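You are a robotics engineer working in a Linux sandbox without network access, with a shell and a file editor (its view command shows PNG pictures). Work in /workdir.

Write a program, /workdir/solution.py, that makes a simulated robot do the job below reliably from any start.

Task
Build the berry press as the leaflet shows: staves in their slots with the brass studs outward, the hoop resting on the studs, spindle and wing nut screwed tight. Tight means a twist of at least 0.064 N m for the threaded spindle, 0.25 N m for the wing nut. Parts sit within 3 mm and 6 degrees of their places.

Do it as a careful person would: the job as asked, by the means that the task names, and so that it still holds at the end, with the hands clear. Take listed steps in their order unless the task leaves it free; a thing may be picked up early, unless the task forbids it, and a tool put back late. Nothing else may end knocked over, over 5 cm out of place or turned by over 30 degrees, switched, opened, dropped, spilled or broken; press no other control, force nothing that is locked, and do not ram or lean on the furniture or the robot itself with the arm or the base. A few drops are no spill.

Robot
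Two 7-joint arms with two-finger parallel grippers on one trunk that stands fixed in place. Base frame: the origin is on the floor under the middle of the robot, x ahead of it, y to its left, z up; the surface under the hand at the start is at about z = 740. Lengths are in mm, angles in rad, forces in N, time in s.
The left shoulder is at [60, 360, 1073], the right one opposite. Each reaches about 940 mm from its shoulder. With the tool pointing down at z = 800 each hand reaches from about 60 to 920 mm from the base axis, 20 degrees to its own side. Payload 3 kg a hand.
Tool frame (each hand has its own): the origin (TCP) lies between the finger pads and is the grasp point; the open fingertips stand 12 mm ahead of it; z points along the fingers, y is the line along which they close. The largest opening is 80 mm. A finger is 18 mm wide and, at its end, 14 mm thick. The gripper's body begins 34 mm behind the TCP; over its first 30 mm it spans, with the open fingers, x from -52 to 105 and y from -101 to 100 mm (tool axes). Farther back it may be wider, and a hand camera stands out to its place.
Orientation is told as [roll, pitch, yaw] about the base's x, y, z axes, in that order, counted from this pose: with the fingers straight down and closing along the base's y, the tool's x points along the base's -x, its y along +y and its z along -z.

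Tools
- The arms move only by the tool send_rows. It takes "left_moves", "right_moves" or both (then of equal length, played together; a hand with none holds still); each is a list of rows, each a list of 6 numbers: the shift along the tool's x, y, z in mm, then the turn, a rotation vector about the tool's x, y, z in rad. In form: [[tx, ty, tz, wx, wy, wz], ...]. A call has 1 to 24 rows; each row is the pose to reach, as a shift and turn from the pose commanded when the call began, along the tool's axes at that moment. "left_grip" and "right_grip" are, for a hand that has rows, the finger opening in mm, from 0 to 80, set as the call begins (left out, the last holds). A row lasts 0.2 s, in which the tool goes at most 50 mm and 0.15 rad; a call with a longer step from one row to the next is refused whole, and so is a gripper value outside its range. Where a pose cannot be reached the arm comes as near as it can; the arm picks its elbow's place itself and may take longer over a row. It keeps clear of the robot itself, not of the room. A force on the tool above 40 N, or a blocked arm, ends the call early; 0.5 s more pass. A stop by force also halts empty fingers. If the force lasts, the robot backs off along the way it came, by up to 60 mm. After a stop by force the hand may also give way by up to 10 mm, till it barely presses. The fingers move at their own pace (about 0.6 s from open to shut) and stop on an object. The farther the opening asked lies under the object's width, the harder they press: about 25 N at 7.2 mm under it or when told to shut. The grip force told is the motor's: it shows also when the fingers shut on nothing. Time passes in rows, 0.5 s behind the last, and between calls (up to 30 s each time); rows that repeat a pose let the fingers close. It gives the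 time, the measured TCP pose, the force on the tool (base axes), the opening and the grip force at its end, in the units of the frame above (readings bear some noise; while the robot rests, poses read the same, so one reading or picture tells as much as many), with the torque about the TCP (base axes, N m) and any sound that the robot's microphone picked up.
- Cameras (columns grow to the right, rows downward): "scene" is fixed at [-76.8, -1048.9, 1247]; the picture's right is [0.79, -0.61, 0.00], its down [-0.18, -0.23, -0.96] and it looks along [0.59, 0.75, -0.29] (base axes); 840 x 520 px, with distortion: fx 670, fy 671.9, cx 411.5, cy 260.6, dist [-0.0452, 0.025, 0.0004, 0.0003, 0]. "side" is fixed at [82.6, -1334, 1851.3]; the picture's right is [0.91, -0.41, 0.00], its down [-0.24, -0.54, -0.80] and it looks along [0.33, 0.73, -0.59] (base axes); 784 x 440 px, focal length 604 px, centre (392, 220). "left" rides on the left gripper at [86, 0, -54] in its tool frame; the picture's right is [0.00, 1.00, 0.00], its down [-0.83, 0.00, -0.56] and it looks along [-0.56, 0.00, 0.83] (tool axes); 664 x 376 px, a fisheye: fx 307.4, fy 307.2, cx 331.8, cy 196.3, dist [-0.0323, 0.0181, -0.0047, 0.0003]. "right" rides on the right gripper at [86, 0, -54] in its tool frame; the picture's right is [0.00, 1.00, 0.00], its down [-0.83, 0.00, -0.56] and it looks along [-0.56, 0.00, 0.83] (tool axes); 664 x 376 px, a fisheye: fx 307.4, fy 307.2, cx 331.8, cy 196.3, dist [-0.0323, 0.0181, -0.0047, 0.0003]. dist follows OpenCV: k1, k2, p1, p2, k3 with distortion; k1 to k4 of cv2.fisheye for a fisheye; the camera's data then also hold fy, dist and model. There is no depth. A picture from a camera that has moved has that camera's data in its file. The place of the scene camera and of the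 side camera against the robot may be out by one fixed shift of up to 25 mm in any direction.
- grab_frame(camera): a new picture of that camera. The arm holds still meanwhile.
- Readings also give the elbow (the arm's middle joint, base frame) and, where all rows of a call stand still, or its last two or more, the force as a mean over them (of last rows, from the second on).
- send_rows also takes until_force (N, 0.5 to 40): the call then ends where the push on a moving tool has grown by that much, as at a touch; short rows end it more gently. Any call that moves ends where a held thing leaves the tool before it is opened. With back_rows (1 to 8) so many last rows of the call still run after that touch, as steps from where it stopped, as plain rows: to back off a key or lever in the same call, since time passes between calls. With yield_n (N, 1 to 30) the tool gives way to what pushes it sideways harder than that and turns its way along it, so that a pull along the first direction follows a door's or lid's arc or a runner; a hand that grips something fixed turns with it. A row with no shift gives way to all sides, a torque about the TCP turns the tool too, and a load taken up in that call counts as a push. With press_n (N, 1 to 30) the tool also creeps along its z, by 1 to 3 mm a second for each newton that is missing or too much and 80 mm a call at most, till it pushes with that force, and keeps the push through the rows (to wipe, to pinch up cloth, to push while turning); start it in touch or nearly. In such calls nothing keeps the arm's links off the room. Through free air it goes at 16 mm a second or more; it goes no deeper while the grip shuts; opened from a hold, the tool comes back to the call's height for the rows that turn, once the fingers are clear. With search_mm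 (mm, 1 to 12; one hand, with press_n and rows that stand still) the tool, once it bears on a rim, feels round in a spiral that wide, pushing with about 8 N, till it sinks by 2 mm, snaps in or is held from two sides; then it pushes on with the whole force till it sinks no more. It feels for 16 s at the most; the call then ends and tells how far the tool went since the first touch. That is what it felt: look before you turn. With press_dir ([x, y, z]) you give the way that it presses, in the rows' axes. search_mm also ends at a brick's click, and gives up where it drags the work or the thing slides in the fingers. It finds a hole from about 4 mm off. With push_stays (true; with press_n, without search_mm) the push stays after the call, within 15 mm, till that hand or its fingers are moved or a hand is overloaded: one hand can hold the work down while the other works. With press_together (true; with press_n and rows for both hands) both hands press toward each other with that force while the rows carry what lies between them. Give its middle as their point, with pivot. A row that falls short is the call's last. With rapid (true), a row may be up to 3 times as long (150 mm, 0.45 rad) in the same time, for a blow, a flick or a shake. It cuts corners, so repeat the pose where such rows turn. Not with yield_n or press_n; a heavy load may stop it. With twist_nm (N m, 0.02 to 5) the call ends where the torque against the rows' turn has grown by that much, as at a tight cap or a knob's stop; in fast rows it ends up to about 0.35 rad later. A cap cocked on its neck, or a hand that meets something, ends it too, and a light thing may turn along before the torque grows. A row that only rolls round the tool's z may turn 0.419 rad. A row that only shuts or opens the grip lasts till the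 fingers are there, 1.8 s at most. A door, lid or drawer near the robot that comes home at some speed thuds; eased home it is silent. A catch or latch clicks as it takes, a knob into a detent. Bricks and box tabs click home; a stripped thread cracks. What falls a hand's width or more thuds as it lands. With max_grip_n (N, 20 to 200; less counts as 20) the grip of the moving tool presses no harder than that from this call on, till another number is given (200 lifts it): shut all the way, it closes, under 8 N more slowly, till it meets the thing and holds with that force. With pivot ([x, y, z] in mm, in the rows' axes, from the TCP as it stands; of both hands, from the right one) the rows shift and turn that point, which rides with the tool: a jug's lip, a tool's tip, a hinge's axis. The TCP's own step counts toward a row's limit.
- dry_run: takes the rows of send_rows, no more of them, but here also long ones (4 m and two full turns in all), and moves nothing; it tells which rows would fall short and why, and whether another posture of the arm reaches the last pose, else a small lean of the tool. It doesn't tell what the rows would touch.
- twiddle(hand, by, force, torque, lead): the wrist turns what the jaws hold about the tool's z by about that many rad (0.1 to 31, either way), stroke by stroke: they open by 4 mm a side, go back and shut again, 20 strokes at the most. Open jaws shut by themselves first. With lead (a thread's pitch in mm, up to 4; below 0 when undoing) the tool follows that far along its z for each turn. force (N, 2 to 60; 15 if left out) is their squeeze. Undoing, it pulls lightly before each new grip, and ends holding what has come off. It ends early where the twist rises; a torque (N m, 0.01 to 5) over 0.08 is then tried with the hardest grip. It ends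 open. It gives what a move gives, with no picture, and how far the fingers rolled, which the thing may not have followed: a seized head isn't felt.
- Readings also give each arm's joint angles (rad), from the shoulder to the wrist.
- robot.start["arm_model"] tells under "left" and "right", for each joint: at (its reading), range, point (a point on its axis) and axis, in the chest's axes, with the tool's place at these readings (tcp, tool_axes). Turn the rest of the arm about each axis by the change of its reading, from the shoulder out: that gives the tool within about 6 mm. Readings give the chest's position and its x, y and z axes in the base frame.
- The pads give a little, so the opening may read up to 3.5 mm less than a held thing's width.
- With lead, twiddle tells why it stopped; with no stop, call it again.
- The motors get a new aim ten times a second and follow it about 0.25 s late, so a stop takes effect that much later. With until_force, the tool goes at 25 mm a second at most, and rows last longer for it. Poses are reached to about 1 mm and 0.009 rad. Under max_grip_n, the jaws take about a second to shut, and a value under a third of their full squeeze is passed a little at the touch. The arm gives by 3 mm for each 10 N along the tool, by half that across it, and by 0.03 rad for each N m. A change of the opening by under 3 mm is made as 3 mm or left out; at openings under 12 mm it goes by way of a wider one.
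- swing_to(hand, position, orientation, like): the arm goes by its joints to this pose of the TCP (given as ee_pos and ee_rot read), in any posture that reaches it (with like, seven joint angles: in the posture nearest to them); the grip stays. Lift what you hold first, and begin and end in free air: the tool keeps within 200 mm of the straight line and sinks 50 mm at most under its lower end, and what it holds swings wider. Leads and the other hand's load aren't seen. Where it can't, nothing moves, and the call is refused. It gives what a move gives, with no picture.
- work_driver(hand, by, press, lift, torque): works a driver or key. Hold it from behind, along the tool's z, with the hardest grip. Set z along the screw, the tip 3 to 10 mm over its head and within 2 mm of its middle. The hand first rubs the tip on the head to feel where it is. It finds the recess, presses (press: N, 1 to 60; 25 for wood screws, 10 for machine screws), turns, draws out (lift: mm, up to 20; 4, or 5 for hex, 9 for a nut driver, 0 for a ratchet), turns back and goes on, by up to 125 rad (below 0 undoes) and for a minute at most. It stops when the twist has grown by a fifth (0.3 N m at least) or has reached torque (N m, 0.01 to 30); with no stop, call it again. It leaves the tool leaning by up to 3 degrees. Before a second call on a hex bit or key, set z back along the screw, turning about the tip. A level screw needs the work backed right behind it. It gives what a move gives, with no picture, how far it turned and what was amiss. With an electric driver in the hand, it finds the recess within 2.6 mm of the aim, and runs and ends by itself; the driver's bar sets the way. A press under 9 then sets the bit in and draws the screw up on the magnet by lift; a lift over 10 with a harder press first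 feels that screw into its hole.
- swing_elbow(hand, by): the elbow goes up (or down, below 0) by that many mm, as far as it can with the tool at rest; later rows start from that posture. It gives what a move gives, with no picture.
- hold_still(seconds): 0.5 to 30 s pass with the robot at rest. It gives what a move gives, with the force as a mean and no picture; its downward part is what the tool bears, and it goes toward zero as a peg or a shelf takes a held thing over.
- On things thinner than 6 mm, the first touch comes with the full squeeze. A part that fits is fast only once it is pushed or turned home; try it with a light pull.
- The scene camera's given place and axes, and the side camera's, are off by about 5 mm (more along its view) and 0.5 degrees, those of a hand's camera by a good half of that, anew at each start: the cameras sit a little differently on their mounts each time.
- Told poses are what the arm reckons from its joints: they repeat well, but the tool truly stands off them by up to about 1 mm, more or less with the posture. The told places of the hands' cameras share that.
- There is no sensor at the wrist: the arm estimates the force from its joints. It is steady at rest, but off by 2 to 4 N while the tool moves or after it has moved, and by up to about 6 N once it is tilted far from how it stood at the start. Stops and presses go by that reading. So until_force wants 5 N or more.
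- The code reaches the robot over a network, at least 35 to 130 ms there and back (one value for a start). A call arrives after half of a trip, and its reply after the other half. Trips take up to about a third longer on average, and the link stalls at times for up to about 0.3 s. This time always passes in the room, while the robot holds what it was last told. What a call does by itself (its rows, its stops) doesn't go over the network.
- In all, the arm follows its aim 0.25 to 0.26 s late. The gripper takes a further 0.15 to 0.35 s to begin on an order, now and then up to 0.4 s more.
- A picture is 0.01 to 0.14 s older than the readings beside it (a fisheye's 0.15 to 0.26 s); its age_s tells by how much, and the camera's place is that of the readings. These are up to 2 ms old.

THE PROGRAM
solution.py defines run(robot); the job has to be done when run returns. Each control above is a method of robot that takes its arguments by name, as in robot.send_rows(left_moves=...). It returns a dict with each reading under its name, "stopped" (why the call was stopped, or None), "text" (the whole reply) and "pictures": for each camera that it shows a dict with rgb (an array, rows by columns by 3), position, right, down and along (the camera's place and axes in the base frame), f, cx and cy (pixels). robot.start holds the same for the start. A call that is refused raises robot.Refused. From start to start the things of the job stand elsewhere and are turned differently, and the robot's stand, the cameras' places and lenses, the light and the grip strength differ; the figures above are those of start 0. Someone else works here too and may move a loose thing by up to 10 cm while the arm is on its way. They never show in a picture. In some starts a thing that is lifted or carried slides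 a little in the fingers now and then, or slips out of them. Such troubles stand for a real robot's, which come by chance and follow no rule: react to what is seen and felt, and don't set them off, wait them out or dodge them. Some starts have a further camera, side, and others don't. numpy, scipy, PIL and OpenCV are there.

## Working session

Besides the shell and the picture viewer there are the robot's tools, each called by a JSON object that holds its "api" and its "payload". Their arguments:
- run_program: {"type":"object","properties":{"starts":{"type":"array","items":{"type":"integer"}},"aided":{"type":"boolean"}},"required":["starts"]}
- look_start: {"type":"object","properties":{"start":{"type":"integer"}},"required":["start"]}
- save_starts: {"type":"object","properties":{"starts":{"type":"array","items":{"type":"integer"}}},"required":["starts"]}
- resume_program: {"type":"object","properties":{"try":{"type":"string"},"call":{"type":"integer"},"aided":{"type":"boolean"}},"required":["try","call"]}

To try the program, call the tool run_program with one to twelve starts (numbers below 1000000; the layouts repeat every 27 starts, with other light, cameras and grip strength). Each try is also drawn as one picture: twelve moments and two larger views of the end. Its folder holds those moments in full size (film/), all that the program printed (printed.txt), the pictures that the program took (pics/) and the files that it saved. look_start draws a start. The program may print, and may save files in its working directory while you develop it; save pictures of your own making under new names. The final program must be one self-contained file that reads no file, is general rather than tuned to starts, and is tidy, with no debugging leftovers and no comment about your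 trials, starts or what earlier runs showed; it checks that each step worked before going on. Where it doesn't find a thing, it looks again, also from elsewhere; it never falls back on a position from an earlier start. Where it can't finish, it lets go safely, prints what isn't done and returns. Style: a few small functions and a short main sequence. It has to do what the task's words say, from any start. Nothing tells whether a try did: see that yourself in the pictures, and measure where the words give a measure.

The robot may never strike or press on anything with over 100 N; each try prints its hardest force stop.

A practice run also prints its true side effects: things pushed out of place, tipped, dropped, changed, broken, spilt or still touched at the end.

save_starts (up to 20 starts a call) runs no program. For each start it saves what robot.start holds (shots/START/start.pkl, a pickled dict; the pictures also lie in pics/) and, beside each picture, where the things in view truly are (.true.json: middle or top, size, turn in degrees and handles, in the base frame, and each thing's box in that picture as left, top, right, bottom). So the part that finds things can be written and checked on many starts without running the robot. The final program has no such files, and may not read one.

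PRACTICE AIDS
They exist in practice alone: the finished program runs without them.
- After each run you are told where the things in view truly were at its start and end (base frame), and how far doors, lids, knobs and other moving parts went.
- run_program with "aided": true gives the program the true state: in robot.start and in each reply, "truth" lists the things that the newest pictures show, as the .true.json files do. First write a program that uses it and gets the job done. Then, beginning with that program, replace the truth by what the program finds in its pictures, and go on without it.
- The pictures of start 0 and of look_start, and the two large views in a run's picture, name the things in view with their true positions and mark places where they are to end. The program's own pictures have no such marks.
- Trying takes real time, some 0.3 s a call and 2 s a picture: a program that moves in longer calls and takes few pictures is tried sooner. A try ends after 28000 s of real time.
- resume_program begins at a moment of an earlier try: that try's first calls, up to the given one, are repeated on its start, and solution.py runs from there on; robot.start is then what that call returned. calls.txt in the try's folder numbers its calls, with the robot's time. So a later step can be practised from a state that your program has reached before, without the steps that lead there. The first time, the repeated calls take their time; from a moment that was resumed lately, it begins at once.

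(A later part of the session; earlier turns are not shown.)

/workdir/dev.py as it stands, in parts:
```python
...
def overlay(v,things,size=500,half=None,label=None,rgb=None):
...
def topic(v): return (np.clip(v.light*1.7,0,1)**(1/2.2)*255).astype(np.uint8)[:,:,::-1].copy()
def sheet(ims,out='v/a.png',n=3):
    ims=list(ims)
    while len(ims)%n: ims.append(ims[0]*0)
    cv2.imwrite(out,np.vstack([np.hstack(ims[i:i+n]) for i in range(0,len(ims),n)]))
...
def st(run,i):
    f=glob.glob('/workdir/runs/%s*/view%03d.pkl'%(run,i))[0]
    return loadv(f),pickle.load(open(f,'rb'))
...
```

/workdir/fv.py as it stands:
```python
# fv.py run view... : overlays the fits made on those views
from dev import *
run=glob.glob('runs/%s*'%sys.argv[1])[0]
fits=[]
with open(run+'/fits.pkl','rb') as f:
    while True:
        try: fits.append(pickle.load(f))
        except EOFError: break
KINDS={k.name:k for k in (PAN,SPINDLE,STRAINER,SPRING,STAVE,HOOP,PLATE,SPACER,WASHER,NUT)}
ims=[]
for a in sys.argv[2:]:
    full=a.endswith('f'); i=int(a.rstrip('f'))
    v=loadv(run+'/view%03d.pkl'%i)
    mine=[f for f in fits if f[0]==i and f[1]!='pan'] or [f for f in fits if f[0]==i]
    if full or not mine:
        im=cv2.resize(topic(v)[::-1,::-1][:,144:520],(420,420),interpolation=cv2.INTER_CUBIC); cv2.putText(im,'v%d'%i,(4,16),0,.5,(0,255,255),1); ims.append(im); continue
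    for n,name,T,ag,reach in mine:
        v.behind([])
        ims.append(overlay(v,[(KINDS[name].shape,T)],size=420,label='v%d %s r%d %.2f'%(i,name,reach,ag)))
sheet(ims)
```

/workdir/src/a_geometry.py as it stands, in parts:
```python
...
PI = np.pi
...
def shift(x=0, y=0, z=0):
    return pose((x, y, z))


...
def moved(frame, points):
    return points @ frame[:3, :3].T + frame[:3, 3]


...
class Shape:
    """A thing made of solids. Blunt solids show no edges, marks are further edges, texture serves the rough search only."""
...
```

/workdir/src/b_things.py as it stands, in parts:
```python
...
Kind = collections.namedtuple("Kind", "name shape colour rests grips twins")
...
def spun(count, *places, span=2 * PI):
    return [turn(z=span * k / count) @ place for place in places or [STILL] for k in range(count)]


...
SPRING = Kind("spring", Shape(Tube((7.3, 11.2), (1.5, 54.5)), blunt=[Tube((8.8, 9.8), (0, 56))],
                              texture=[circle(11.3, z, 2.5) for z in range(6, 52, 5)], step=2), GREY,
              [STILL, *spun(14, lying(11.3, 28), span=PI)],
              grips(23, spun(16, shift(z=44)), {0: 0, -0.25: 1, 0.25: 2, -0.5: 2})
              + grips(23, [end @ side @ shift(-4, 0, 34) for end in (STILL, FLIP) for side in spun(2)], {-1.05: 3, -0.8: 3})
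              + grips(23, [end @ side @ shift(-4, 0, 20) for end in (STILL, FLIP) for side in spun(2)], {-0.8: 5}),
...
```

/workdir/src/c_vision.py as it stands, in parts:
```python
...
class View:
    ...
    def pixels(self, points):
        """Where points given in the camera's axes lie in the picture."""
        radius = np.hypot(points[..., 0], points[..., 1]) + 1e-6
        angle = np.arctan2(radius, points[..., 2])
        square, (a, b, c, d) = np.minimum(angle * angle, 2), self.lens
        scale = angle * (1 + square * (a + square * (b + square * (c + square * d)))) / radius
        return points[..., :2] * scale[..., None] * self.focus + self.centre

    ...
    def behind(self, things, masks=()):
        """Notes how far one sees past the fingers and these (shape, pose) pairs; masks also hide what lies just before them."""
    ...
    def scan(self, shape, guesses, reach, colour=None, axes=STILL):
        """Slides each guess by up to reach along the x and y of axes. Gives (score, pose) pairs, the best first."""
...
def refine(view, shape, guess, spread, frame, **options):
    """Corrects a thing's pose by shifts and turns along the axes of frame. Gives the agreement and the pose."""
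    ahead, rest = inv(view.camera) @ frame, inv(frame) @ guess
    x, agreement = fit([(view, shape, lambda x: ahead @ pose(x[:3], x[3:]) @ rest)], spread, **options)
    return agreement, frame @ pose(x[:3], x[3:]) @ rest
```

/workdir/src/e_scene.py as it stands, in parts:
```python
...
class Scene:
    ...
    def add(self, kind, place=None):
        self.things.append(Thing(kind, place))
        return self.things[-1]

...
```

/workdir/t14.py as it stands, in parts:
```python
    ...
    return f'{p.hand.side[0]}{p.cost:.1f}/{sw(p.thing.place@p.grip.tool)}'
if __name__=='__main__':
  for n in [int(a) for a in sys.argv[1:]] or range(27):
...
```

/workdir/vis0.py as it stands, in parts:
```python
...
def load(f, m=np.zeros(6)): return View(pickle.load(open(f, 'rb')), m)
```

{"api": "run_program", "payload": {"starts": [81,87,100,105]}}

```text
start 81: the program ran to its end; ended at 604 s after 287 calls; force stops 0; side effects: bp spring is still touched; picture: runs/033_start81/film.png
truly, at the start (base frame, mm): berry press pan middle [842.0, -42.0, 767.0], turned -90.0 degrees; oak stave middle [605.0, 313.0, 800.0], turned -89.0 degrees; oak stave middle [606.0, 261.0, 800.0], turned -89.0 degrees; oak stave middle [607.0, 209.0, 800.0], turned -89.0 degrees; oak stave middle [608.0, 157.0, 800.0], turned -89.0 degrees; oak stave middle [609.0, 105.0, 800.0], turned -89.0 degrees; oak stave middle [665.0, 314.0, 800.0], turned -89.0 degrees; oak stave middle [666.0, 262.0, 800.0], turned -89.0 degrees; oak stave middle [667.0, 210.0, 800.0], turned -89.0 degrees; oak stave middle [668.0, 158.0, 800.0], turned -89.0 degrees; oak stave middle [669.0, 106.0, 800.0], turned -89.0 degrees; steel hoop middle [793.0, 212.0, 758.0], turned -89.0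 degrees; strainer disc middle [835.0, -232.0, 761.0], turned -89.0 degrees; return spring middle [765.0, -495.0, 751.0], turned 4.0 degrees; pressure plate middle [640.0, -201.0, 765.0], turned -32.0 degrees; dark spacer middle [837.0, -335.0, 758.0], turned -89.0 degrees
truly, at the end (base frame, mm): berry press pan middle [609.0, -33.0, 767.0], turned -91.0 degrees; oak stave middle [605.0, 313.0, 800.0], turned -89.0 degrees; oak stave middle [606.0, 261.0, 800.0], turned -89.0 degrees; oak stave middle [607.0, 209.0, 800.0], turned -89.0 degrees; oak stave middle [608.0, 157.0, 800.0], turned -89.0 degrees; oak stave middle [609.0, 105.0, 800.0], turned -89.0 degrees; oak stave middle [665.0, 314.0, 800.0], turned -89.0 degrees; oak stave middle [666.0, 262.0, 800.0], turned -89.0 degrees; oak stave middle [667.0, 210.0, 800.0], turned -89.0 degrees; oak stave middle [668.0, 158.0, 800.0], turned -89.0 degrees; oak stave middle [669.0, 106.0, 800.0], turned -89.0 degrees; steel hoop middle [793.0, 212.0, 758.0], turned -89.0 degrees; strainer disc middle [625.0, -34.0, 785.0], turned -113.0 degrees; return spring middle [500.0, -480.0, 1044.0], turned -78.0 degrees; pressure plate middle [640.0, -202.0, 765.0], turned -32.0 degrees; dark spacer middle [838.0, -336.0, 758.0], turned -89.0 degrees
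ost 3.5 at [ 769. -524.  746.] lean 0.60>0.80 wound 0.6>1.1
[197 438s]   follow v39 spring False 0.28/0.48 [ 768.9 -524.2  746.4] tilt 80 d [-0.  0.  0.  0. -0.  0.]
[205 451s]   search v41 spring 0.47 0.72 [ 770.5 -523.7  746.1  -68.6   59.    90.1]
[209 458s]   search v42 spring 0.55 0.75 [ 768.2 -525.4  745.5  -69.2   51.5   72.9]
[209 458s] plan spring right cost 3.5 at [ 768. -525.  745.] lean 0.58>0.80 wound 0.6>1.1
[213 468s]   follow v43 spring False 0.38/0.33 [ 768.2 -525.4  745.5] tilt 79 d [ 0.  0.  0.  0.  0. -0.]
[217 475s]   search v44 spring 0.47 0.62 [ 766.1 -513.5  748.3  -71.1   69.4   69.8]
[221 482s]   search v45 spring 0.45 0.61 [ 769.1 -523.3  747.3  -68.7   63.6   86.3]
[225 489s]   search v46 spring 0.42 0.61 [ 767.2 -513.7  749.2  -78.3   70.    60.7]
[229 496s]   search v47 spring 0.58 0.72 [ 768.4 -525.3  745.   -62.8   62.3   85.9]
[229 496s] plan spring right cost 3.5 at [ 768. -525.  745.] lean 0.57>0.80 wound 0.6>1.1
[233 505s]   follow v48 spring False 0.34/0.44 [ 768.4 -525.3  745. ] tilt 78 d [-0.  0.  0.  0. -0. -0.]
[237 512s]   search v49 spring 0.47 0.58 [ 764.9 -512.7  747.4  -74.3   59.8   61.7]
[241 519s]   search v50 spring 0.51 0.66 [ 771.2 -524.3  744.8  -71.    52.8   82.9]
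[245 526s]   search v51 spring 0.44 0.65 [ 766.7 -521.3  748.1  -65.4   71.5   78.7]
[249 533s]   search v52 spring 0.55 0.74 [ 768.3 -525.6  745.1  -65.9   56.5   78.9]
[249 533s] plan spring right cost 3.5 at [ 768. -526.  745.] lean 0.57>0.80 wound 0.6>1.1
[253 543s]   follow v53 spring False 0.37/0.32 [ 768.3 -525.6  745.1] tilt 78 d [0. 0. 0. 0. 0. 0.]
[257 550s]   search v54 spring 0.46 0.56 [ 765.  -521.2  750.8  -66.8   73.7   82.9]
[261 556s]   search v55 spring 0.45 0.67 [ 770.3 -524.1  745.3  -70.7   52.7   82.9]
[269 570s]   search v57 spring 0.54 0.77 [ 767.  -521.   750.9  -71.2   52.8   72.2]
[269 570s] plan spring right cost 3.5 at [ 767. -521.  751.] lean 0.62>0.80 wound 0.5>1.1
[273 580s]   follow v58 spring True 0.35/0.53 [ 767.  -522.9  746.5] tilt 77 d [ 4.1  0.3 -2.5  1.6 -3.8 -0.3]
[276 584s]   took, opening 20.6 off [-0.3  0.  -0.3  0.  -0.1  0. ]
[280 591s]   hold v59 0.28/0.29/0.43 d [  0.7  -0.1 -11.2] [ 0.1 22.7 -0.1]
[280 591s]   follow v59 pan True 0.53 [629.  -31.7 739.6] tilt 0 d [-3.7 -1.6  0.   0.   0.  -0.2]
[284 596s]   hold v60 0.37/0.38/0.46 d [ 0.1 -0.1  0. ] [ 0.   0.1 -0.1]
[284 596s]   follow v60 pan False 0.00 [629.  -31.7 739.6] tilt 0 d [0. 0. 0. 0. 0. 0.]
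Not finished: the pan is not where it was

start 87: the program ran to its end; ended at 155 s after 82 calls; force stops 0; side effects: none; picture: runs/033_start87/film.png
truly, at the start (base frame, mm): berry press pan middle [841.0, 0.0, 767.0], turned -88.0 degrees; oak stave middle [639.0, 364.0, 800.0], turned -92.0 degrees; oak stave middle [637.0, 312.0, 800.0], turned -92.0 degrees; oak stave middle [636.0, 260.0, 800.0], turned -92.0 degrees; oak stave middle [634.0, 208.0, 800.0], turned -92.0 degrees; oak stave middle [633.0, 156.0, 800.0], turned -92.0 degrees; oak stave middle [699.0, 362.0, 800.0], turned -92.0 degrees; oak stave middle [697.0, 310.0, 800.0], turned -92.0 degrees; oak stave middle [696.0, 258.0, 800.0], turned -92.0 degrees; oak stave middle [694.0, 206.0, 800.0], turned -92.0 degrees; oak stave middle [693.0, 154.0, 800.0], turned -92.0 degrees; steel hoop middle [822.0, 254.0, 758.0], turned -92.0 degrees; strainer disc middle [844.0, -191.0, 761.0], turned -92.0 degrees; return spring middle [559.0, -368.0, 751.0], turned 86.0 degrees; pressure plate middle [724.0, -190.0, 765.0], turned -92.0 degrees; dark spacer middle [841.0, -294.0, 758.0], turned -92.0 degrees
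truly, at the end (base frame, mm): berry press pan middle [621.0, 21.0, 767.0], turned -108.0 degrees; oak stave middle [639.0, 364.0, 800.0], turned -92.0 degrees; oak stave middle [637.0, 312.0, 800.0], turned -92.0 degrees; oak stave middle [636.0, 260.0, 800.0], turned -92.0 degrees; oak stave middle [634.0, 208.0, 800.0], turned -92.0 degrees; oak stave middle [633.0, 156.0, 800.0], turned -92.0 degrees; oak stave middle [699.0, 362.0, 800.0], turned -92.0 degrees; oak stave middle [697.0, 310.0, 800.0], turned -92.0 degrees; oak stave middle [696.0, 258.0, 800.0], turned -92.0 degrees; oak stave middle [694.0, 206.0, 800.0], turned -92.0 degrees; oak stave middle [693.0, 154.0, 800.0], turned -92.0 degrees; steel hoop middle [822.0, 254.0, 758.0], turned -92.0 degrees; strainer disc middle [844.0, -191.0, 761.0], turned -92.0 degrees; return spring middle [559.0, -368.0, 751.0], turned 86.0 degrees; pressure plate middle [724.0, -190.0, 765.0], turned -92.0 degrees; dark spacer middle [841.0, -294.0, 758.0], turned -92.0 degrees
[4 6s] mount left [ 89.8  -0.4 -55.7 -26.9 -26.7  87. ]
[6 8s] mount right [ 92.7  -3.6 -57.9 -26.6 -26.9  86.8]
[9 12s] bench [754.4  -8.5 739.4   0.    0.   -1.5] tint [1.38 1.   0.47]
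[13 21s] bench [754.8  -9.6 739.5   0.    0.   -1.7] tint [1.37 1.   0.49]
[18 31s] pan [ 857.     0.6  739.5   -0.    -0.  -178.1]
[22 36s]   search v6 pressure plate 0.74 0.92 [ 724.6 -190.   749.8   -0.2   -0.2   -2.5]
[22 36s]   search v6 strainer disc 0.72 0.77 [ 845.3 -191.4  749.4   -0.    -0.7   -1.9]
[22 36s]   search v6 spacer 0.75 0.93 [ 842.4 -295.   749.4   -0.4    0.1   -1.8]
[22 36s]   search v6 spacer 0.72 0.95 [ 767.6 -412.4  749.1   -0.4    0.8   -2. ]
[22 36s]   search v6 washer 0.74 0.72 [ 648.3 -369.3  759.2   -4.4   -7.3   -1.3]
[22 36s]   search v6 wing nut 0.56 0.65 [ 595.4 -150.3  753.7   54.3  -87.   -64.9]
[22 36s]   search v6 spring 0.50 0.58 [ 587.2 -369.5  751.3  126.1  -16.1 -119.5]
[30 62s]   search v8 spring 0.51 0.52 [ 530.3 -365.4  753.9    5.    99.5   -3.6]
[35 76s]   search v9 hoop 0.64 0.65 [822.6 255.3 748.9   0.2   0.4  -1.5]
[40 88s]   search v10 spring 0.54 0.66 [ 586.4 -370.3  740.9 -111.9    3.4  135.3]
[40 88s] plan pan right cost 3.3 at [857.   1. 739.] lean 0.00>0.00 wound 0.6>0.4
[47 101s]   took, opening 4.0 off [ 0.4  0.  -0.1  0.   0.  -0. ]
[54 116s] pan [645.7   6.1 739.7   0.    0.  171.9]
[54 116s] plan pan left cost 0.1 at [646.   6. 740.] lean 0.00>0.00 wound 0.3>0.4
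[61 125s]   took, opening 3.7 off [ 0.5  0.   0.1  0.  -0.  -0. ]
[67 133s] pan [639.7  11.8 739.3   0.    0.  166.1]
[67 133s] plan pan left cost 0.1 at [640.  12. 739.] lean 0.00>0.00 wound 0.1>0.4
[74 142s]   took, opening 3.7 off [ 0.1  0.  -0.6  0.  -0.3 -0. ]
[80 149s] pan [636.9  16.7 739.3   0.    0.  162.3]
Not finished: the pan cannot be drawn within reach

start 100: the program ran to its end; ended at 263 s after 104 calls; force stops 0; side effects: none; picture: runs/033_start100/film.png
truly, at the start (base frame, mm): berry press pan middle [790.0, 34.0, 767.0], turned -90.0 degrees; oak stave middle [605.0, 404.0, 800.0], turned -89.0 degrees; oak stave middle [606.0, 352.0, 800.0], turned -89.0 degrees; oak stave middle [606.0, 300.0, 800.0], turned -89.0 degrees; oak stave middle [607.0, 248.0, 800.0], turned -89.0 degrees; oak stave middle [608.0, 196.0, 800.0], turned -89.0 degrees; oak stave middle [665.0, 405.0, 800.0], turned -89.0 degrees; oak stave middle [666.0, 353.0, 800.0], turned -89.0 degrees; oak stave middle [666.0, 301.0, 800.0], turned -89.0 degrees; oak stave middle [667.0, 249.0, 800.0], turned -89.0 degrees; oak stave middle [668.0, 197.0, 800.0], turned -89.0 degrees; steel hoop middle [792.0, 304.0, 758.0], turned -89.0 degrees; strainer disc middle [917.0, -140.0, 757.0], turned -92.0 degrees; return spring middle [762.0, -108.0, 778.0], turned 93.0 degrees; pressure plate middle [581.0, -96.0, 764.0], turned 33.0 degrees; dark spacer middle [837.0, -244.0, 758.0], turned -89.0 degrees
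truly, at the end (base frame, mm): berry press pan middle [619.0, 38.0, 767.0], turned -96.0 degrees; oak stave middle [605.0, 404.0, 800.0], turned -89.0 degrees; oak stave middle [606.0, 352.0, 800.0], turned -89.0 degrees; oak stave middle [606.0, 300.0, 800.0], turned -89.0 degrees; oak stave middle [607.0, 248.0, 800.0], turned -89.0 degrees; oak stave middle [608.0, 196.0, 800.0], turned -89.0 degrees; oak stave middle [665.0, 405.0, 800.0], turned -89.0 degrees; oak stave middle [666.0, 353.0, 800.0], turned -89.0 degrees; oak stave middle [666.0, 301.0, 800.0], turned -89.0 degrees; oak stave middle [667.0, 249.0, 800.0], turned -89.0 degrees; oak stave middle [668.0, 197.0, 800.0], turned -89.0 degrees; steel hoop middle [792.0, 304.0, 758.0], turned -89.0 degrees; strainer disc middle [917.0, -140.0, 757.0], turned -92.0 degrees; return spring middle [762.0, -108.0, 778.0], turned 93.0 degrees; pressure plate middle [581.0, -96.0, 764.0], turned 33.0 degrees; dark spacer middle [837.0, -244.0, 758.0], turned -89.0 degrees
[4 6s] mount left [ 83.4   1.9 -46.3 -26.9 -26.9  87.1]
[6 7s] mount right [ 89.1   1.9 -53.8 -27.  -26.9  87. ]
[9 12s] bench [738.5  37.  740.6   0.    0.    1. ] tint [1.46 1.   0.42]
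[13 20s] bench [735.7  36.9 739.    0.    0.    1. ] tint [1.55 1.   0.41]
[18 30s] pan [806.8  33.4 740.9   0.    0.  179.8]
[23 39s]   search v6 pressure plate 0.71 0.88 [584.4 -95.8 747.5  -0.5 -12.1  -0.8]
[23 39s]   search v6 spacer 0.75 0.94 [ 745.7 -250.3  749.9    0.2    1.5    1. ]
[23 39s]   search v6 spacer 0.75 0.94 [ 837.2 -244.7  748.5    0.4    0.3    0.8]
[23 39s]   search v6 washer 0.75 0.88 [ 645.1 -326.8  763.7   -2.8    4.5    0.3]
[23 39s]   search v6 wing nut 0.57 0.60 [ 580.2 -321.9  746.4   78.2  -68.   -79.9]
[23 39s]   search v6 spring 0.53 0.97 [ 761.1 -109.1  749.2   -0.4    1.3    1.1]
[27 53s]   search v7 strainer disc 0.73 0.78 [ 919.6 -138.9  739.8   -0.1    8.1    1.2]
[32 64s]   search v8 hoop 0.64 0.64 [795.2 303.1 750.6  -0.   -0.1   1. ]
[32 64s] plan pan left cost 0.2 at [807.  33. 741.] lean 0.00>0.00 wound -0.0>0.1
[39 77s]   took, opening 4.0 off [ 0.1 -0.   0.5 -0.  -0.1 -0. ]
[45 87s] pan [635.9  35.4 741.1   0.    0.  173.8]
[57 101s] calibrated left [-0.1  0.6 -0.3  0.4  0.1 -0. ] pan [635.   36.2 740.1   0.    0.  173.9]
[70 122s] calibrated right [-0.4 -0.3  0.1 -0.2  0.2 -0.1] pan [634.7  36.6 739.7   0.    0.  174.1]
[70 122s] === spindle (cpu 26 wall 124)
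[70 122s] plan spindle right cost 1.2 at [ 847. -321.  749.] lean 0.25>0.25 wound 0.1>-0.2
[74 127s]   follow v17 spindle True 0.68 [ 849.7 -318.8  749.1] tilt 0 d [2.8 2.4 0.1 0.  0.  0. ]
[77 132s]   took, opening 11.5 off [ 0.2  0.  -0.2  0.  -0.1  0. ]
[81 137s]   hold v18 0.67/0.75/0.79 d [1.7 0.  3.7] [ 0.1  0.2 -0. ]
[85 143s]   hold v19 0.73/0.71/0.69 d [ 0.  -0.  -0.1] [ 0.  -0.1 -0. ]
[85 143s]   lowest 0.0 of 4.1
[87 147s]   steer miss [ 0.13  0.09 -0.58] rot [ 0.   0.  -0.1]
[88 148s]   lowered True height 0.3
[92 151s]   INSPECT v20 True 0.98/0.64
[95 155s]   steer miss [ 0.12 -0.17  0.27] rot [-0.2  0.  -0. ]
[97 218s]   ! twid r  [634.6, 36.8, 918.7] [-0.4, -0.8, -0.6] 19.5 {'fingers rolled': 18.326, 'strokes': 7}
[98 254s]   ! twid r the twist at the wrist rose to the torque asked for [634.4, 36.7, 916.8] [-0.2, 1.2, -0.7] 19.5 {'fingers rolled': 5.794, 'strokes': 4}
[102 257s]   INSPECT v21 True 0.98/0.85
[102 257s] === strainer disc (cpu 28 wall 231)
[102 257s] plan strainer disc NONE
Not finished: no hand can get at the strainer disc

start 105: the program ran to its end; ended at 750 s after 401 calls; force stops 0; side effects: none; picture: runs/033_start105/film.png
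truly, at the start (base frame, mm): berry press pan middle [806.0, -159.0, 767.0], turned -90.0 degrees; oak stave middle [656.0, 221.0, 800.0], turned -93.0 degrees; oak stave middle [653.0, 169.0, 800.0], turned -93.0 degrees; oak stave middle [650.0, 117.0, 800.0], turned -93.0 degrees; oak stave middle [647.0, 65.0, 800.0], turned -93.0 degrees; oak stave middle [644.0, 13.0, 800.0], turned -93.0 degrees; oak stave middle [715.0, 218.0, 800.0], turned -93.0 degrees; oak stave middle [713.0, 166.0, 800.0], turned -93.0 degrees; oak stave middle [710.0, 114.0, 800.0], turned -93.0 degrees; oak stave middle [707.0, 62.0, 800.0], turned -93.0 degrees; oak stave middle [704.0, 10.0, 800.0], turned -93.0 degrees; steel hoop middle [836.0, 107.0, 758.0], turned -93.0 degrees; strainer disc middle [847.0, -339.0, 761.0], turned -93.0 degrees; return spring middle [701.0, -541.0, 778.0], turned 175.0 degrees; pressure plate middle [620.0, -266.0, 764.0], turned -131.0 degrees; dark spacer middle [841.0, -442.0, 758.0], turned -93.0 degrees
truly, at the end (base frame, mm): berry press pan middle [634.0, -109.0, 767.0], turned -93.0 degrees; oak stave middle [619.0, -64.0, 824.0], turned -146.0 degrees; oak stave middle [703.0, -95.0, 824.0], turned 105.0 degrees; oak stave middle [680.0, -156.0, 824.0], turned 33.0 degrees; oak stave middle [615.0, -153.0, 824.0], turned -39.0 degrees; oak stave middle [701.0, -129.0, 824.0], turned 69.0 degrees; oak stave middle [684.0, -67.0, 824.0], turned 141.0 degrees; oak stave middle [652.0, -55.0, 824.0], turned 178.0 degrees; oak stave middle [599.0, -91.0, 824.0], turned -111.0 degrees; oak stave middle [647.0, -165.0, 824.0], turned -3.0 degrees; oak stave middle [597.0, -125.0, 824.0], turned -74.0 degrees; steel hoop middle [836.0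, 107.0, 758.0], turned -93.0 degrees; strainer disc middle [650.0, -111.0, 785.0], turned -137.0 degrees; return spring middle [650.0, -110.0, 824.0], turned 178.0 degrees; pressure plate middle [620.0, -266.0, 764.0], turned -131.0 degrees; dark spacer middle [841.0, -442.0, 758.0], turned -93.0 degrees
e right cost 8.0 at [655. 117. 750.] lean 0.20>0.20 wound -1.6>1.2
[308 596s]   follow v55 stave True 0.76 [654.  117.6 751.7] tilt 0 d [ 1.  -0.3  1.5  0.   0.   0.4]
[311 600s]   took, opening 24.1 off [ 0.1  0.  -1.3 -0.  -0.2  0. ]
[315 607s]   hold v56 0.69/0.54/0.69 d [-0.7 -0.1  0.1] [ 0.2 -0.7 -0. ]
[319 616s]   hold v57 0.70/0.55/0.71 d [-0.4 -0.  -0.1] [-0.  -0.4  0. ]
[319 616s]   lowest 13.2 of 18.2
[324 624s]   steer miss [-0.02  0.24  0.08] rot [-0.3  0.1  0.2]
[325 625s]   lowered True height 13.1
[329 629s]   INSPECT v58 True 0.89/0.90
[329 629s] === stave (cpu 51 wall 637)
[329 629s] plan stave right cost 8.8 at [658. 169. 750.] lean 0.20>0.20 wound -1.6>2.2
[333 636s]   follow v59 stave True 0.74 [656.9 169.5 751.9] tilt 0 d [ 0.8 -0.3  1.7  0.   0.   0. ]
[336 640s]   took, opening 24.1 off [ 0.3  0.  -1.4  0.  -0.1  0. ]
[341 652s]   hold v60 0.71/0.54/0.73 d [-0.1  0.1  0.1] [ 0.1 -0.  -0.1]
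[345 661s]   hold v61 0.73/0.53/0.74 d [-0.   0.1 -0.1] [-0.1 -0.1 -0. ]
[345 661s]   lowest 12.8 of 18.2
[346 663s]   steer miss [ 0.01 -0.16  0.15] rot [-0.2 -0.2  0.2]
[347 664s]   lowered True height 13.2
[351 668s]   INSPECT v62 True 0.91/0.79
[351 668s] === stave (cpu 53 wall 690)
[351 668s] plan stave left cost 7.4 at [718. 166. 750.] lean 0.20>0.20 wound 1.1>-0.4
[357 680s]   follow v63 stave True 0.71 [716.4 166.1 751. ] tilt 0 d [ 1.3  0.   0.8  0.   0.  -0.2]
[360 684s]   took, opening 23.8 off [0.5 0.  0.9 0.  0.1 0. ]
[364 691s]   hold v64 0.74/0.60/0.76 d [-0.2 -0.5 -0.5] [ 0.4 -0.2 -0.1]
[368 700s]   hold v65 0.75/0.63/0.76 d [0.1 0.  0. ] [-0.1  0.3 -0.1]
[368 700s]   lowest 10.9 of 18.2
[370 703s]   steer miss [ 0.23 -0.12  0.38] rot [-0.2  0.1  0.2]
[371 704s]   lowered True height 11.2
[375 708s]   INSPECT v66 True 0.81/0.80
[375 708s] === stave (cpu 54 wall 738)
[375 708s] plan stave left cost 6.5 at [715. 114. 750.] lean 0.20>0.20 wound 1.2>1.2
[379 714s]   follow v67 stave True 0.74 [713.5 113.9 751.1] tilt 0 d [ 1.5  0.3  0.9  0.   0.  -0. ]
[382 718s]   took, opening 23.8 off [-0.1  0.   0.3  0.  -0.2  0. ]
[386 723s]   hold v68 0.62/0.65/0.64 d [-0.   0.4  0.3] [-0.1 -0.6  0.1]
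[390 732s]   hold v69 0.65/0.56/0.65 d [0.7 0.1 0.1] [-0.1  0.6  0.1]
[390 732s]   lowest 10.6 of 18.2
[394 739s]   steer miss [ 0.21 -0.08  0.13] rot [ 0.2  0.2 -0.2]
[395 740s]   lowered True height 10.7
[399 744s]   INSPECT v70 True 0.81/0.77
[399 744s] === hoop (cpu 56 wall 789)
[399 744s] plan hoop NONE
Not finished: no hand can get at the hoop
```

```bash
cd /workdir; python3 fv.py 033_start81 39 42f 58 59 60f
```

```text
(no output)
```

View /workdir/v/a.png

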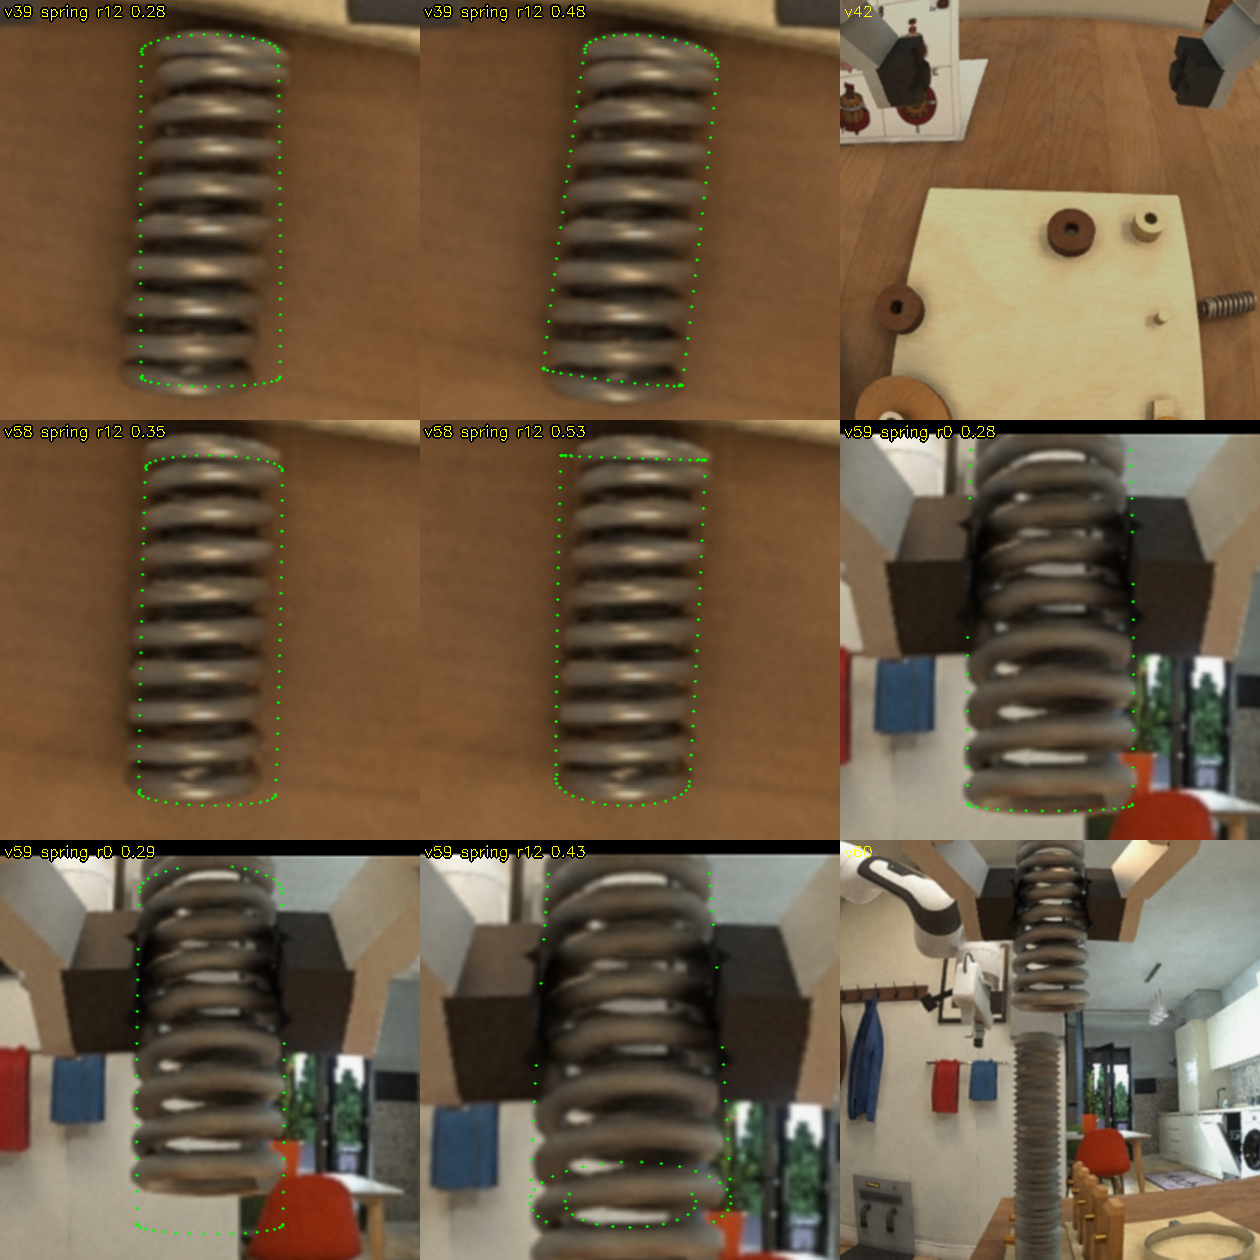

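```bash
cd /workdir && cat > t20.py <<'F'
from dev import *
ims=[]
for run,i,c,h in (('033_start81',39,None,0),('033_start81',59,None,0),('033_start105',0,None,0)):
    f=open(glob.glob('runs/%s*/fits.pkl'%run)[0],'rb'); fits=[]
    while True:
        try: fits.append(pickle.load(f))
        except EOFError: break
    sel=[x for x in fits if x[1]=='spring' and (x[0]==i or i==0)]
    seen=set()
    for n,name,T,ag,reach in sel:
        if n in seen: continue
        seen.add(n); v,d=st(run,n)
        uv=v.pixels(moved(inv(v.camera)@T,SPRING.shape.points)); c=(uv.min(0)+uv.max(0))/2; half=(uv.max(0)-uv.min(0)).max()/2+8; sc=250/half
        im=cv2.warpAffine(topic(v),np.array([[-sc,0,250+sc*c[0]],[0,-sc,250+sc*c[1]]]),(500,500),flags=cv2.INTER_CUBIC); cv2.putText(im,'%s v%d %.2f'%(run,n,ag),(4,16),0,.5,(0,255,255),1); ims.append(im[:,50:450])
sheet(ims[:6])
F
python3 t20.py
```

```text
(no output)
```

View /workdir/v/a.png

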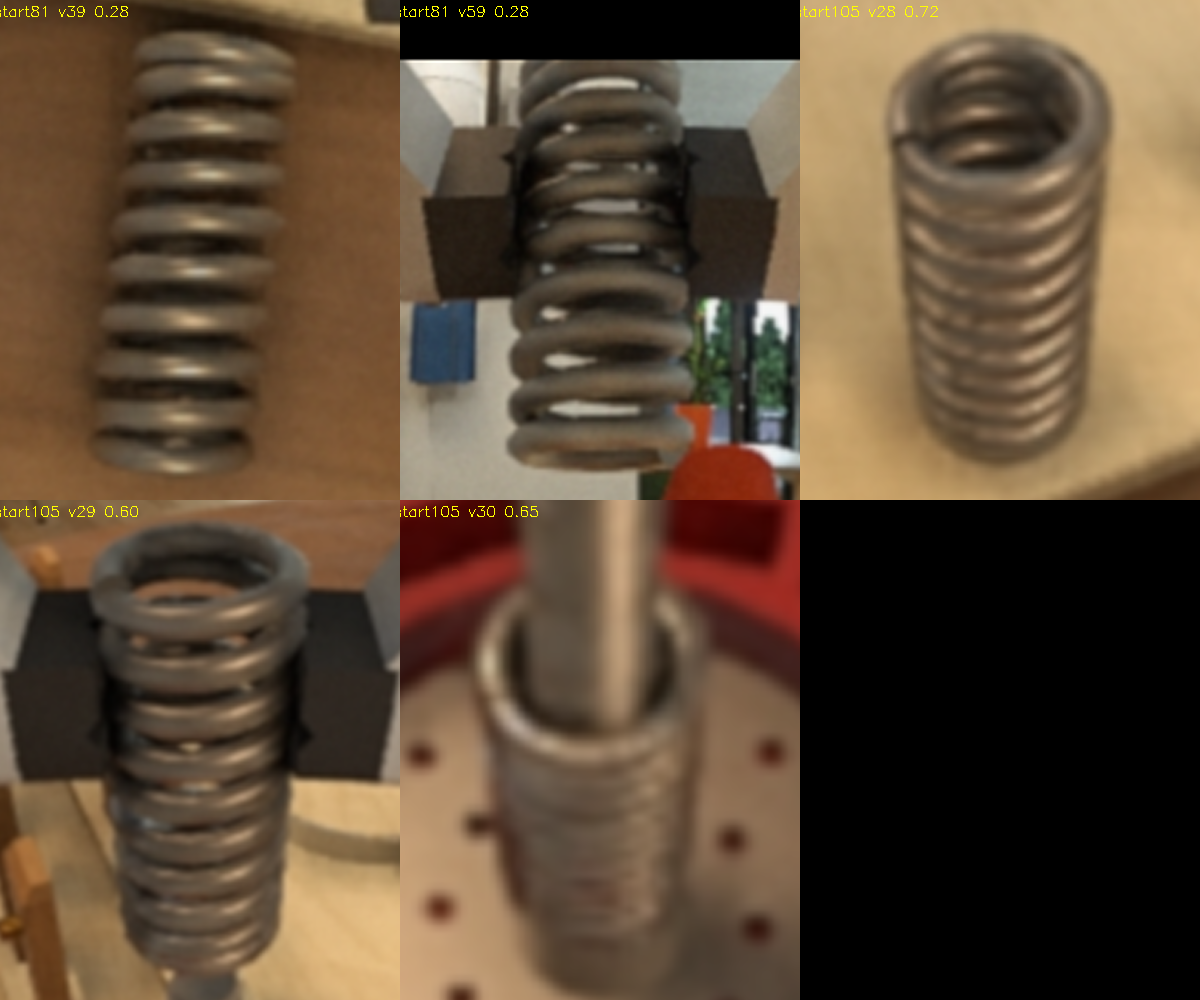

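```bash
cd /workdir && cat > t21.py <<'F'
from dev import *
class Coil(Tube):
    def setup(self,R,r,L,e,n,hand): self.P=R,r,L,e,n,hand; return self
    def crossing(self, start, rays, spans):
        return super().crossing(start, rays, np.array([(7,7.5),spans[1]]))
    P=9.4,1.8,56,3.6,10,1
    def edges(self, eye, step):
        R,r,L,e,n,hand=self.P
        turns = np.arange(0, n, step/60)[:, None] + [0, 0.002]
        wire = np.stack([R*np.cos(2*PI*turns), hand*R*np.sin(2*PI*turns), np.interp(turns,(0,1,n-1,n),(r,r+e,L-r-e,L-r))],-1)
        across = np.cross(wire[:,1]-wire[:,0], wire[:,0]-eye); across*= r/norm(across,axis=1,keepdims=True)
        edges = np.vstack([wire+across[:,None], wire-across[:,None]])
        rays = edges[:,0]-eye; ranges=norm(rays,axis=1,keepdims=True); along=rays/ranges@(wire[:,0]-eye).T
        hidden=(norm(wire[:,0]-eye,axis=1)**2-along**2<(0.95*r)**2)&(along<ranges-r)
        return edges[~hidden.any(1)]
def fitsof(run):
    f=open(glob.glob('runs/%s*/fits.pkl'%run)[0],'rb'); fits=[]
    while True:
        try: fits.append(pickle.load(f))
        except EOFError: return fits
cases=[]
for run,n,k in (('033_start81',39,1),('033_start81',58,1),('033_start81',43,1),('033_start81',59,0),('033_start105',28,0),('033_start105',29,0)):
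    T=[x for x in fitsof(run) if x[0]==n and x[1]=='spring'][k][2]; v,d=st(run,n); v.behind([]); cases.append((v,T))
def mk(*P): return Shape(Coil((7.5,11.3),(0,56)).setup(*P),step=2)
def best(v,T,sh,rolls=12):
    K=Kind('s',sh,None,[],[],[]); out=[]
    for tw in spun(rolls):
        g=v.scan(sh,[T@tw],3)[0][1]; fr=g@shift(z=28)
        out.append(refine(v,sh,g,(1,1,2,.06,.06,.3),fr))
    return max(out,key=lambda o:o[0])
if __name__=='__main__':
  for hand in (1,-1):
    sh=mk(9.4,1.8,56,3.6,10,hand); res=[best(v,T,sh) for v,T in cases]; print(hand,[round(r[0],2) for r in res])
    if hand==1: R1=res; sheet([overlay(v,[(sh,r[1])],size=420,label='%.2f'%r[0]) for (v,T),r in zip(cases,res)])
  pickle.dump([r[1] for r in R1],open('/tmp/R1.pkl','wb'))
F
time python3 t21.py
```

```text
1 [np.float64(0.44), np.float64(0.4), np.float64(0.39), np.float64(0.47), np.float64(0.66), np.float64(0.53)]
-1 [np.float64(0.38), np.float64(0.4), np.float64(0.4), np.float64(0.5), np.float64(0.71), np.float64(0.47)]
real	0m3.374s
user	0m6.122s
sys	0m0.212s
```

View /workdir/v/a.png

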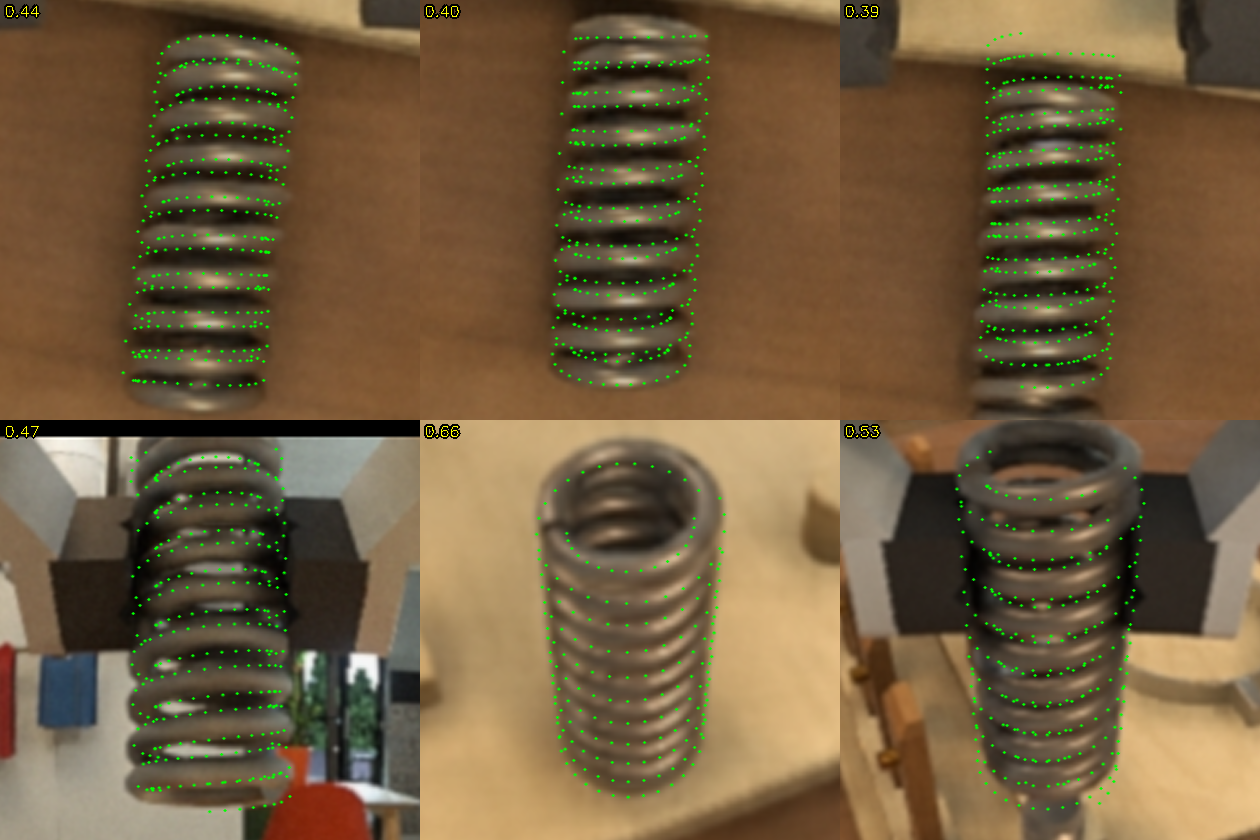

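```bash
cd /workdir && cat > t22.py <<'F'
from t21 import *
res=[]
for hand in (1,-1):
  for L in (56,58,60):
    for n,e in ((9.5,3.6),(10,3.6),(10,2),(10,5.4),(10.5,3.6),(9,5.9),(11,2)):
      sh=mk(9.4,1.8,L,e,n,hand); a=[best(v,T@shift(z=(56-L)/2),sh,8)[0] for v,T in cases]; res.append((np.mean(a),hand,L,n,e,np.round(a,2)))
for r in sorted(res,key=lambda r:-r[0])[:10]: print(r)
_,hand,L,n,e,_=max(res,key=lambda r:r[0]); sh=mk(9.4,1.8,L,e,n,hand)
rs=[best(v,T@shift(z=(56-L)/2),sh) for v,T in cases]
sheet([overlay(v,[(sh,r[1])],size=420,label='%.2f'%r[0]) for (v,T),r in zip(cases,rs)])
F
time python3 t22.py
```

```text
(np.float64(0.5305296634795352), 1, 58, 9.5, 3.6, array([0.56, 0.53, 0.47, 0.45, 0.67, 0.5 ]))
(np.float64(0.5242969814534127), 1, 58, 10, 2, array([0.56, 0.48, 0.44, 0.48, 0.65, 0.53]))
(np.float64(0.5222447739488161), 1, 60, 9, 5.9, array([0.56, 0.46, 0.48, 0.44, 0.67, 0.51]))
(np.float64(0.51669484581194), -1, 58, 10, 2, array([0.44, 0.47, 0.47, 0.42, 0.71, 0.59]))
(np.float64(0.5146004163659669), 1, 56, 9.5, 3.6, array([0.42, 0.48, 0.47, 0.48, 0.65, 0.59]))
(np.float64(0.509915193933924), 1, 60, 10, 3.6, array([0.44, 0.51, 0.49, 0.44, 0.66, 0.53]))
(np.float64(0.5096402256238308), 1, 56, 10, 2, array([0.43, 0.48, 0.42, 0.49, 0.67, 0.56]))
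(np.float64(0.5062909842966631), 1, 58, 9, 5.9, array([0.45, 0.46, 0.38, 0.44, 0.74, 0.57]))
(np.float64(0.5039434855569843), -1, 60, 9, 5.9, array([0.43, 0.45, 0.43, 0.42, 0.73, 0.56]))
(np.float64(0.5018725055415548), 1, 56, 9, 5.9, array([0.42, 0.42, 0.42, 0.46, 0.72, 0.56]))
real	0m32.746s
user	0m55.715s
sys	0m0.236s
```

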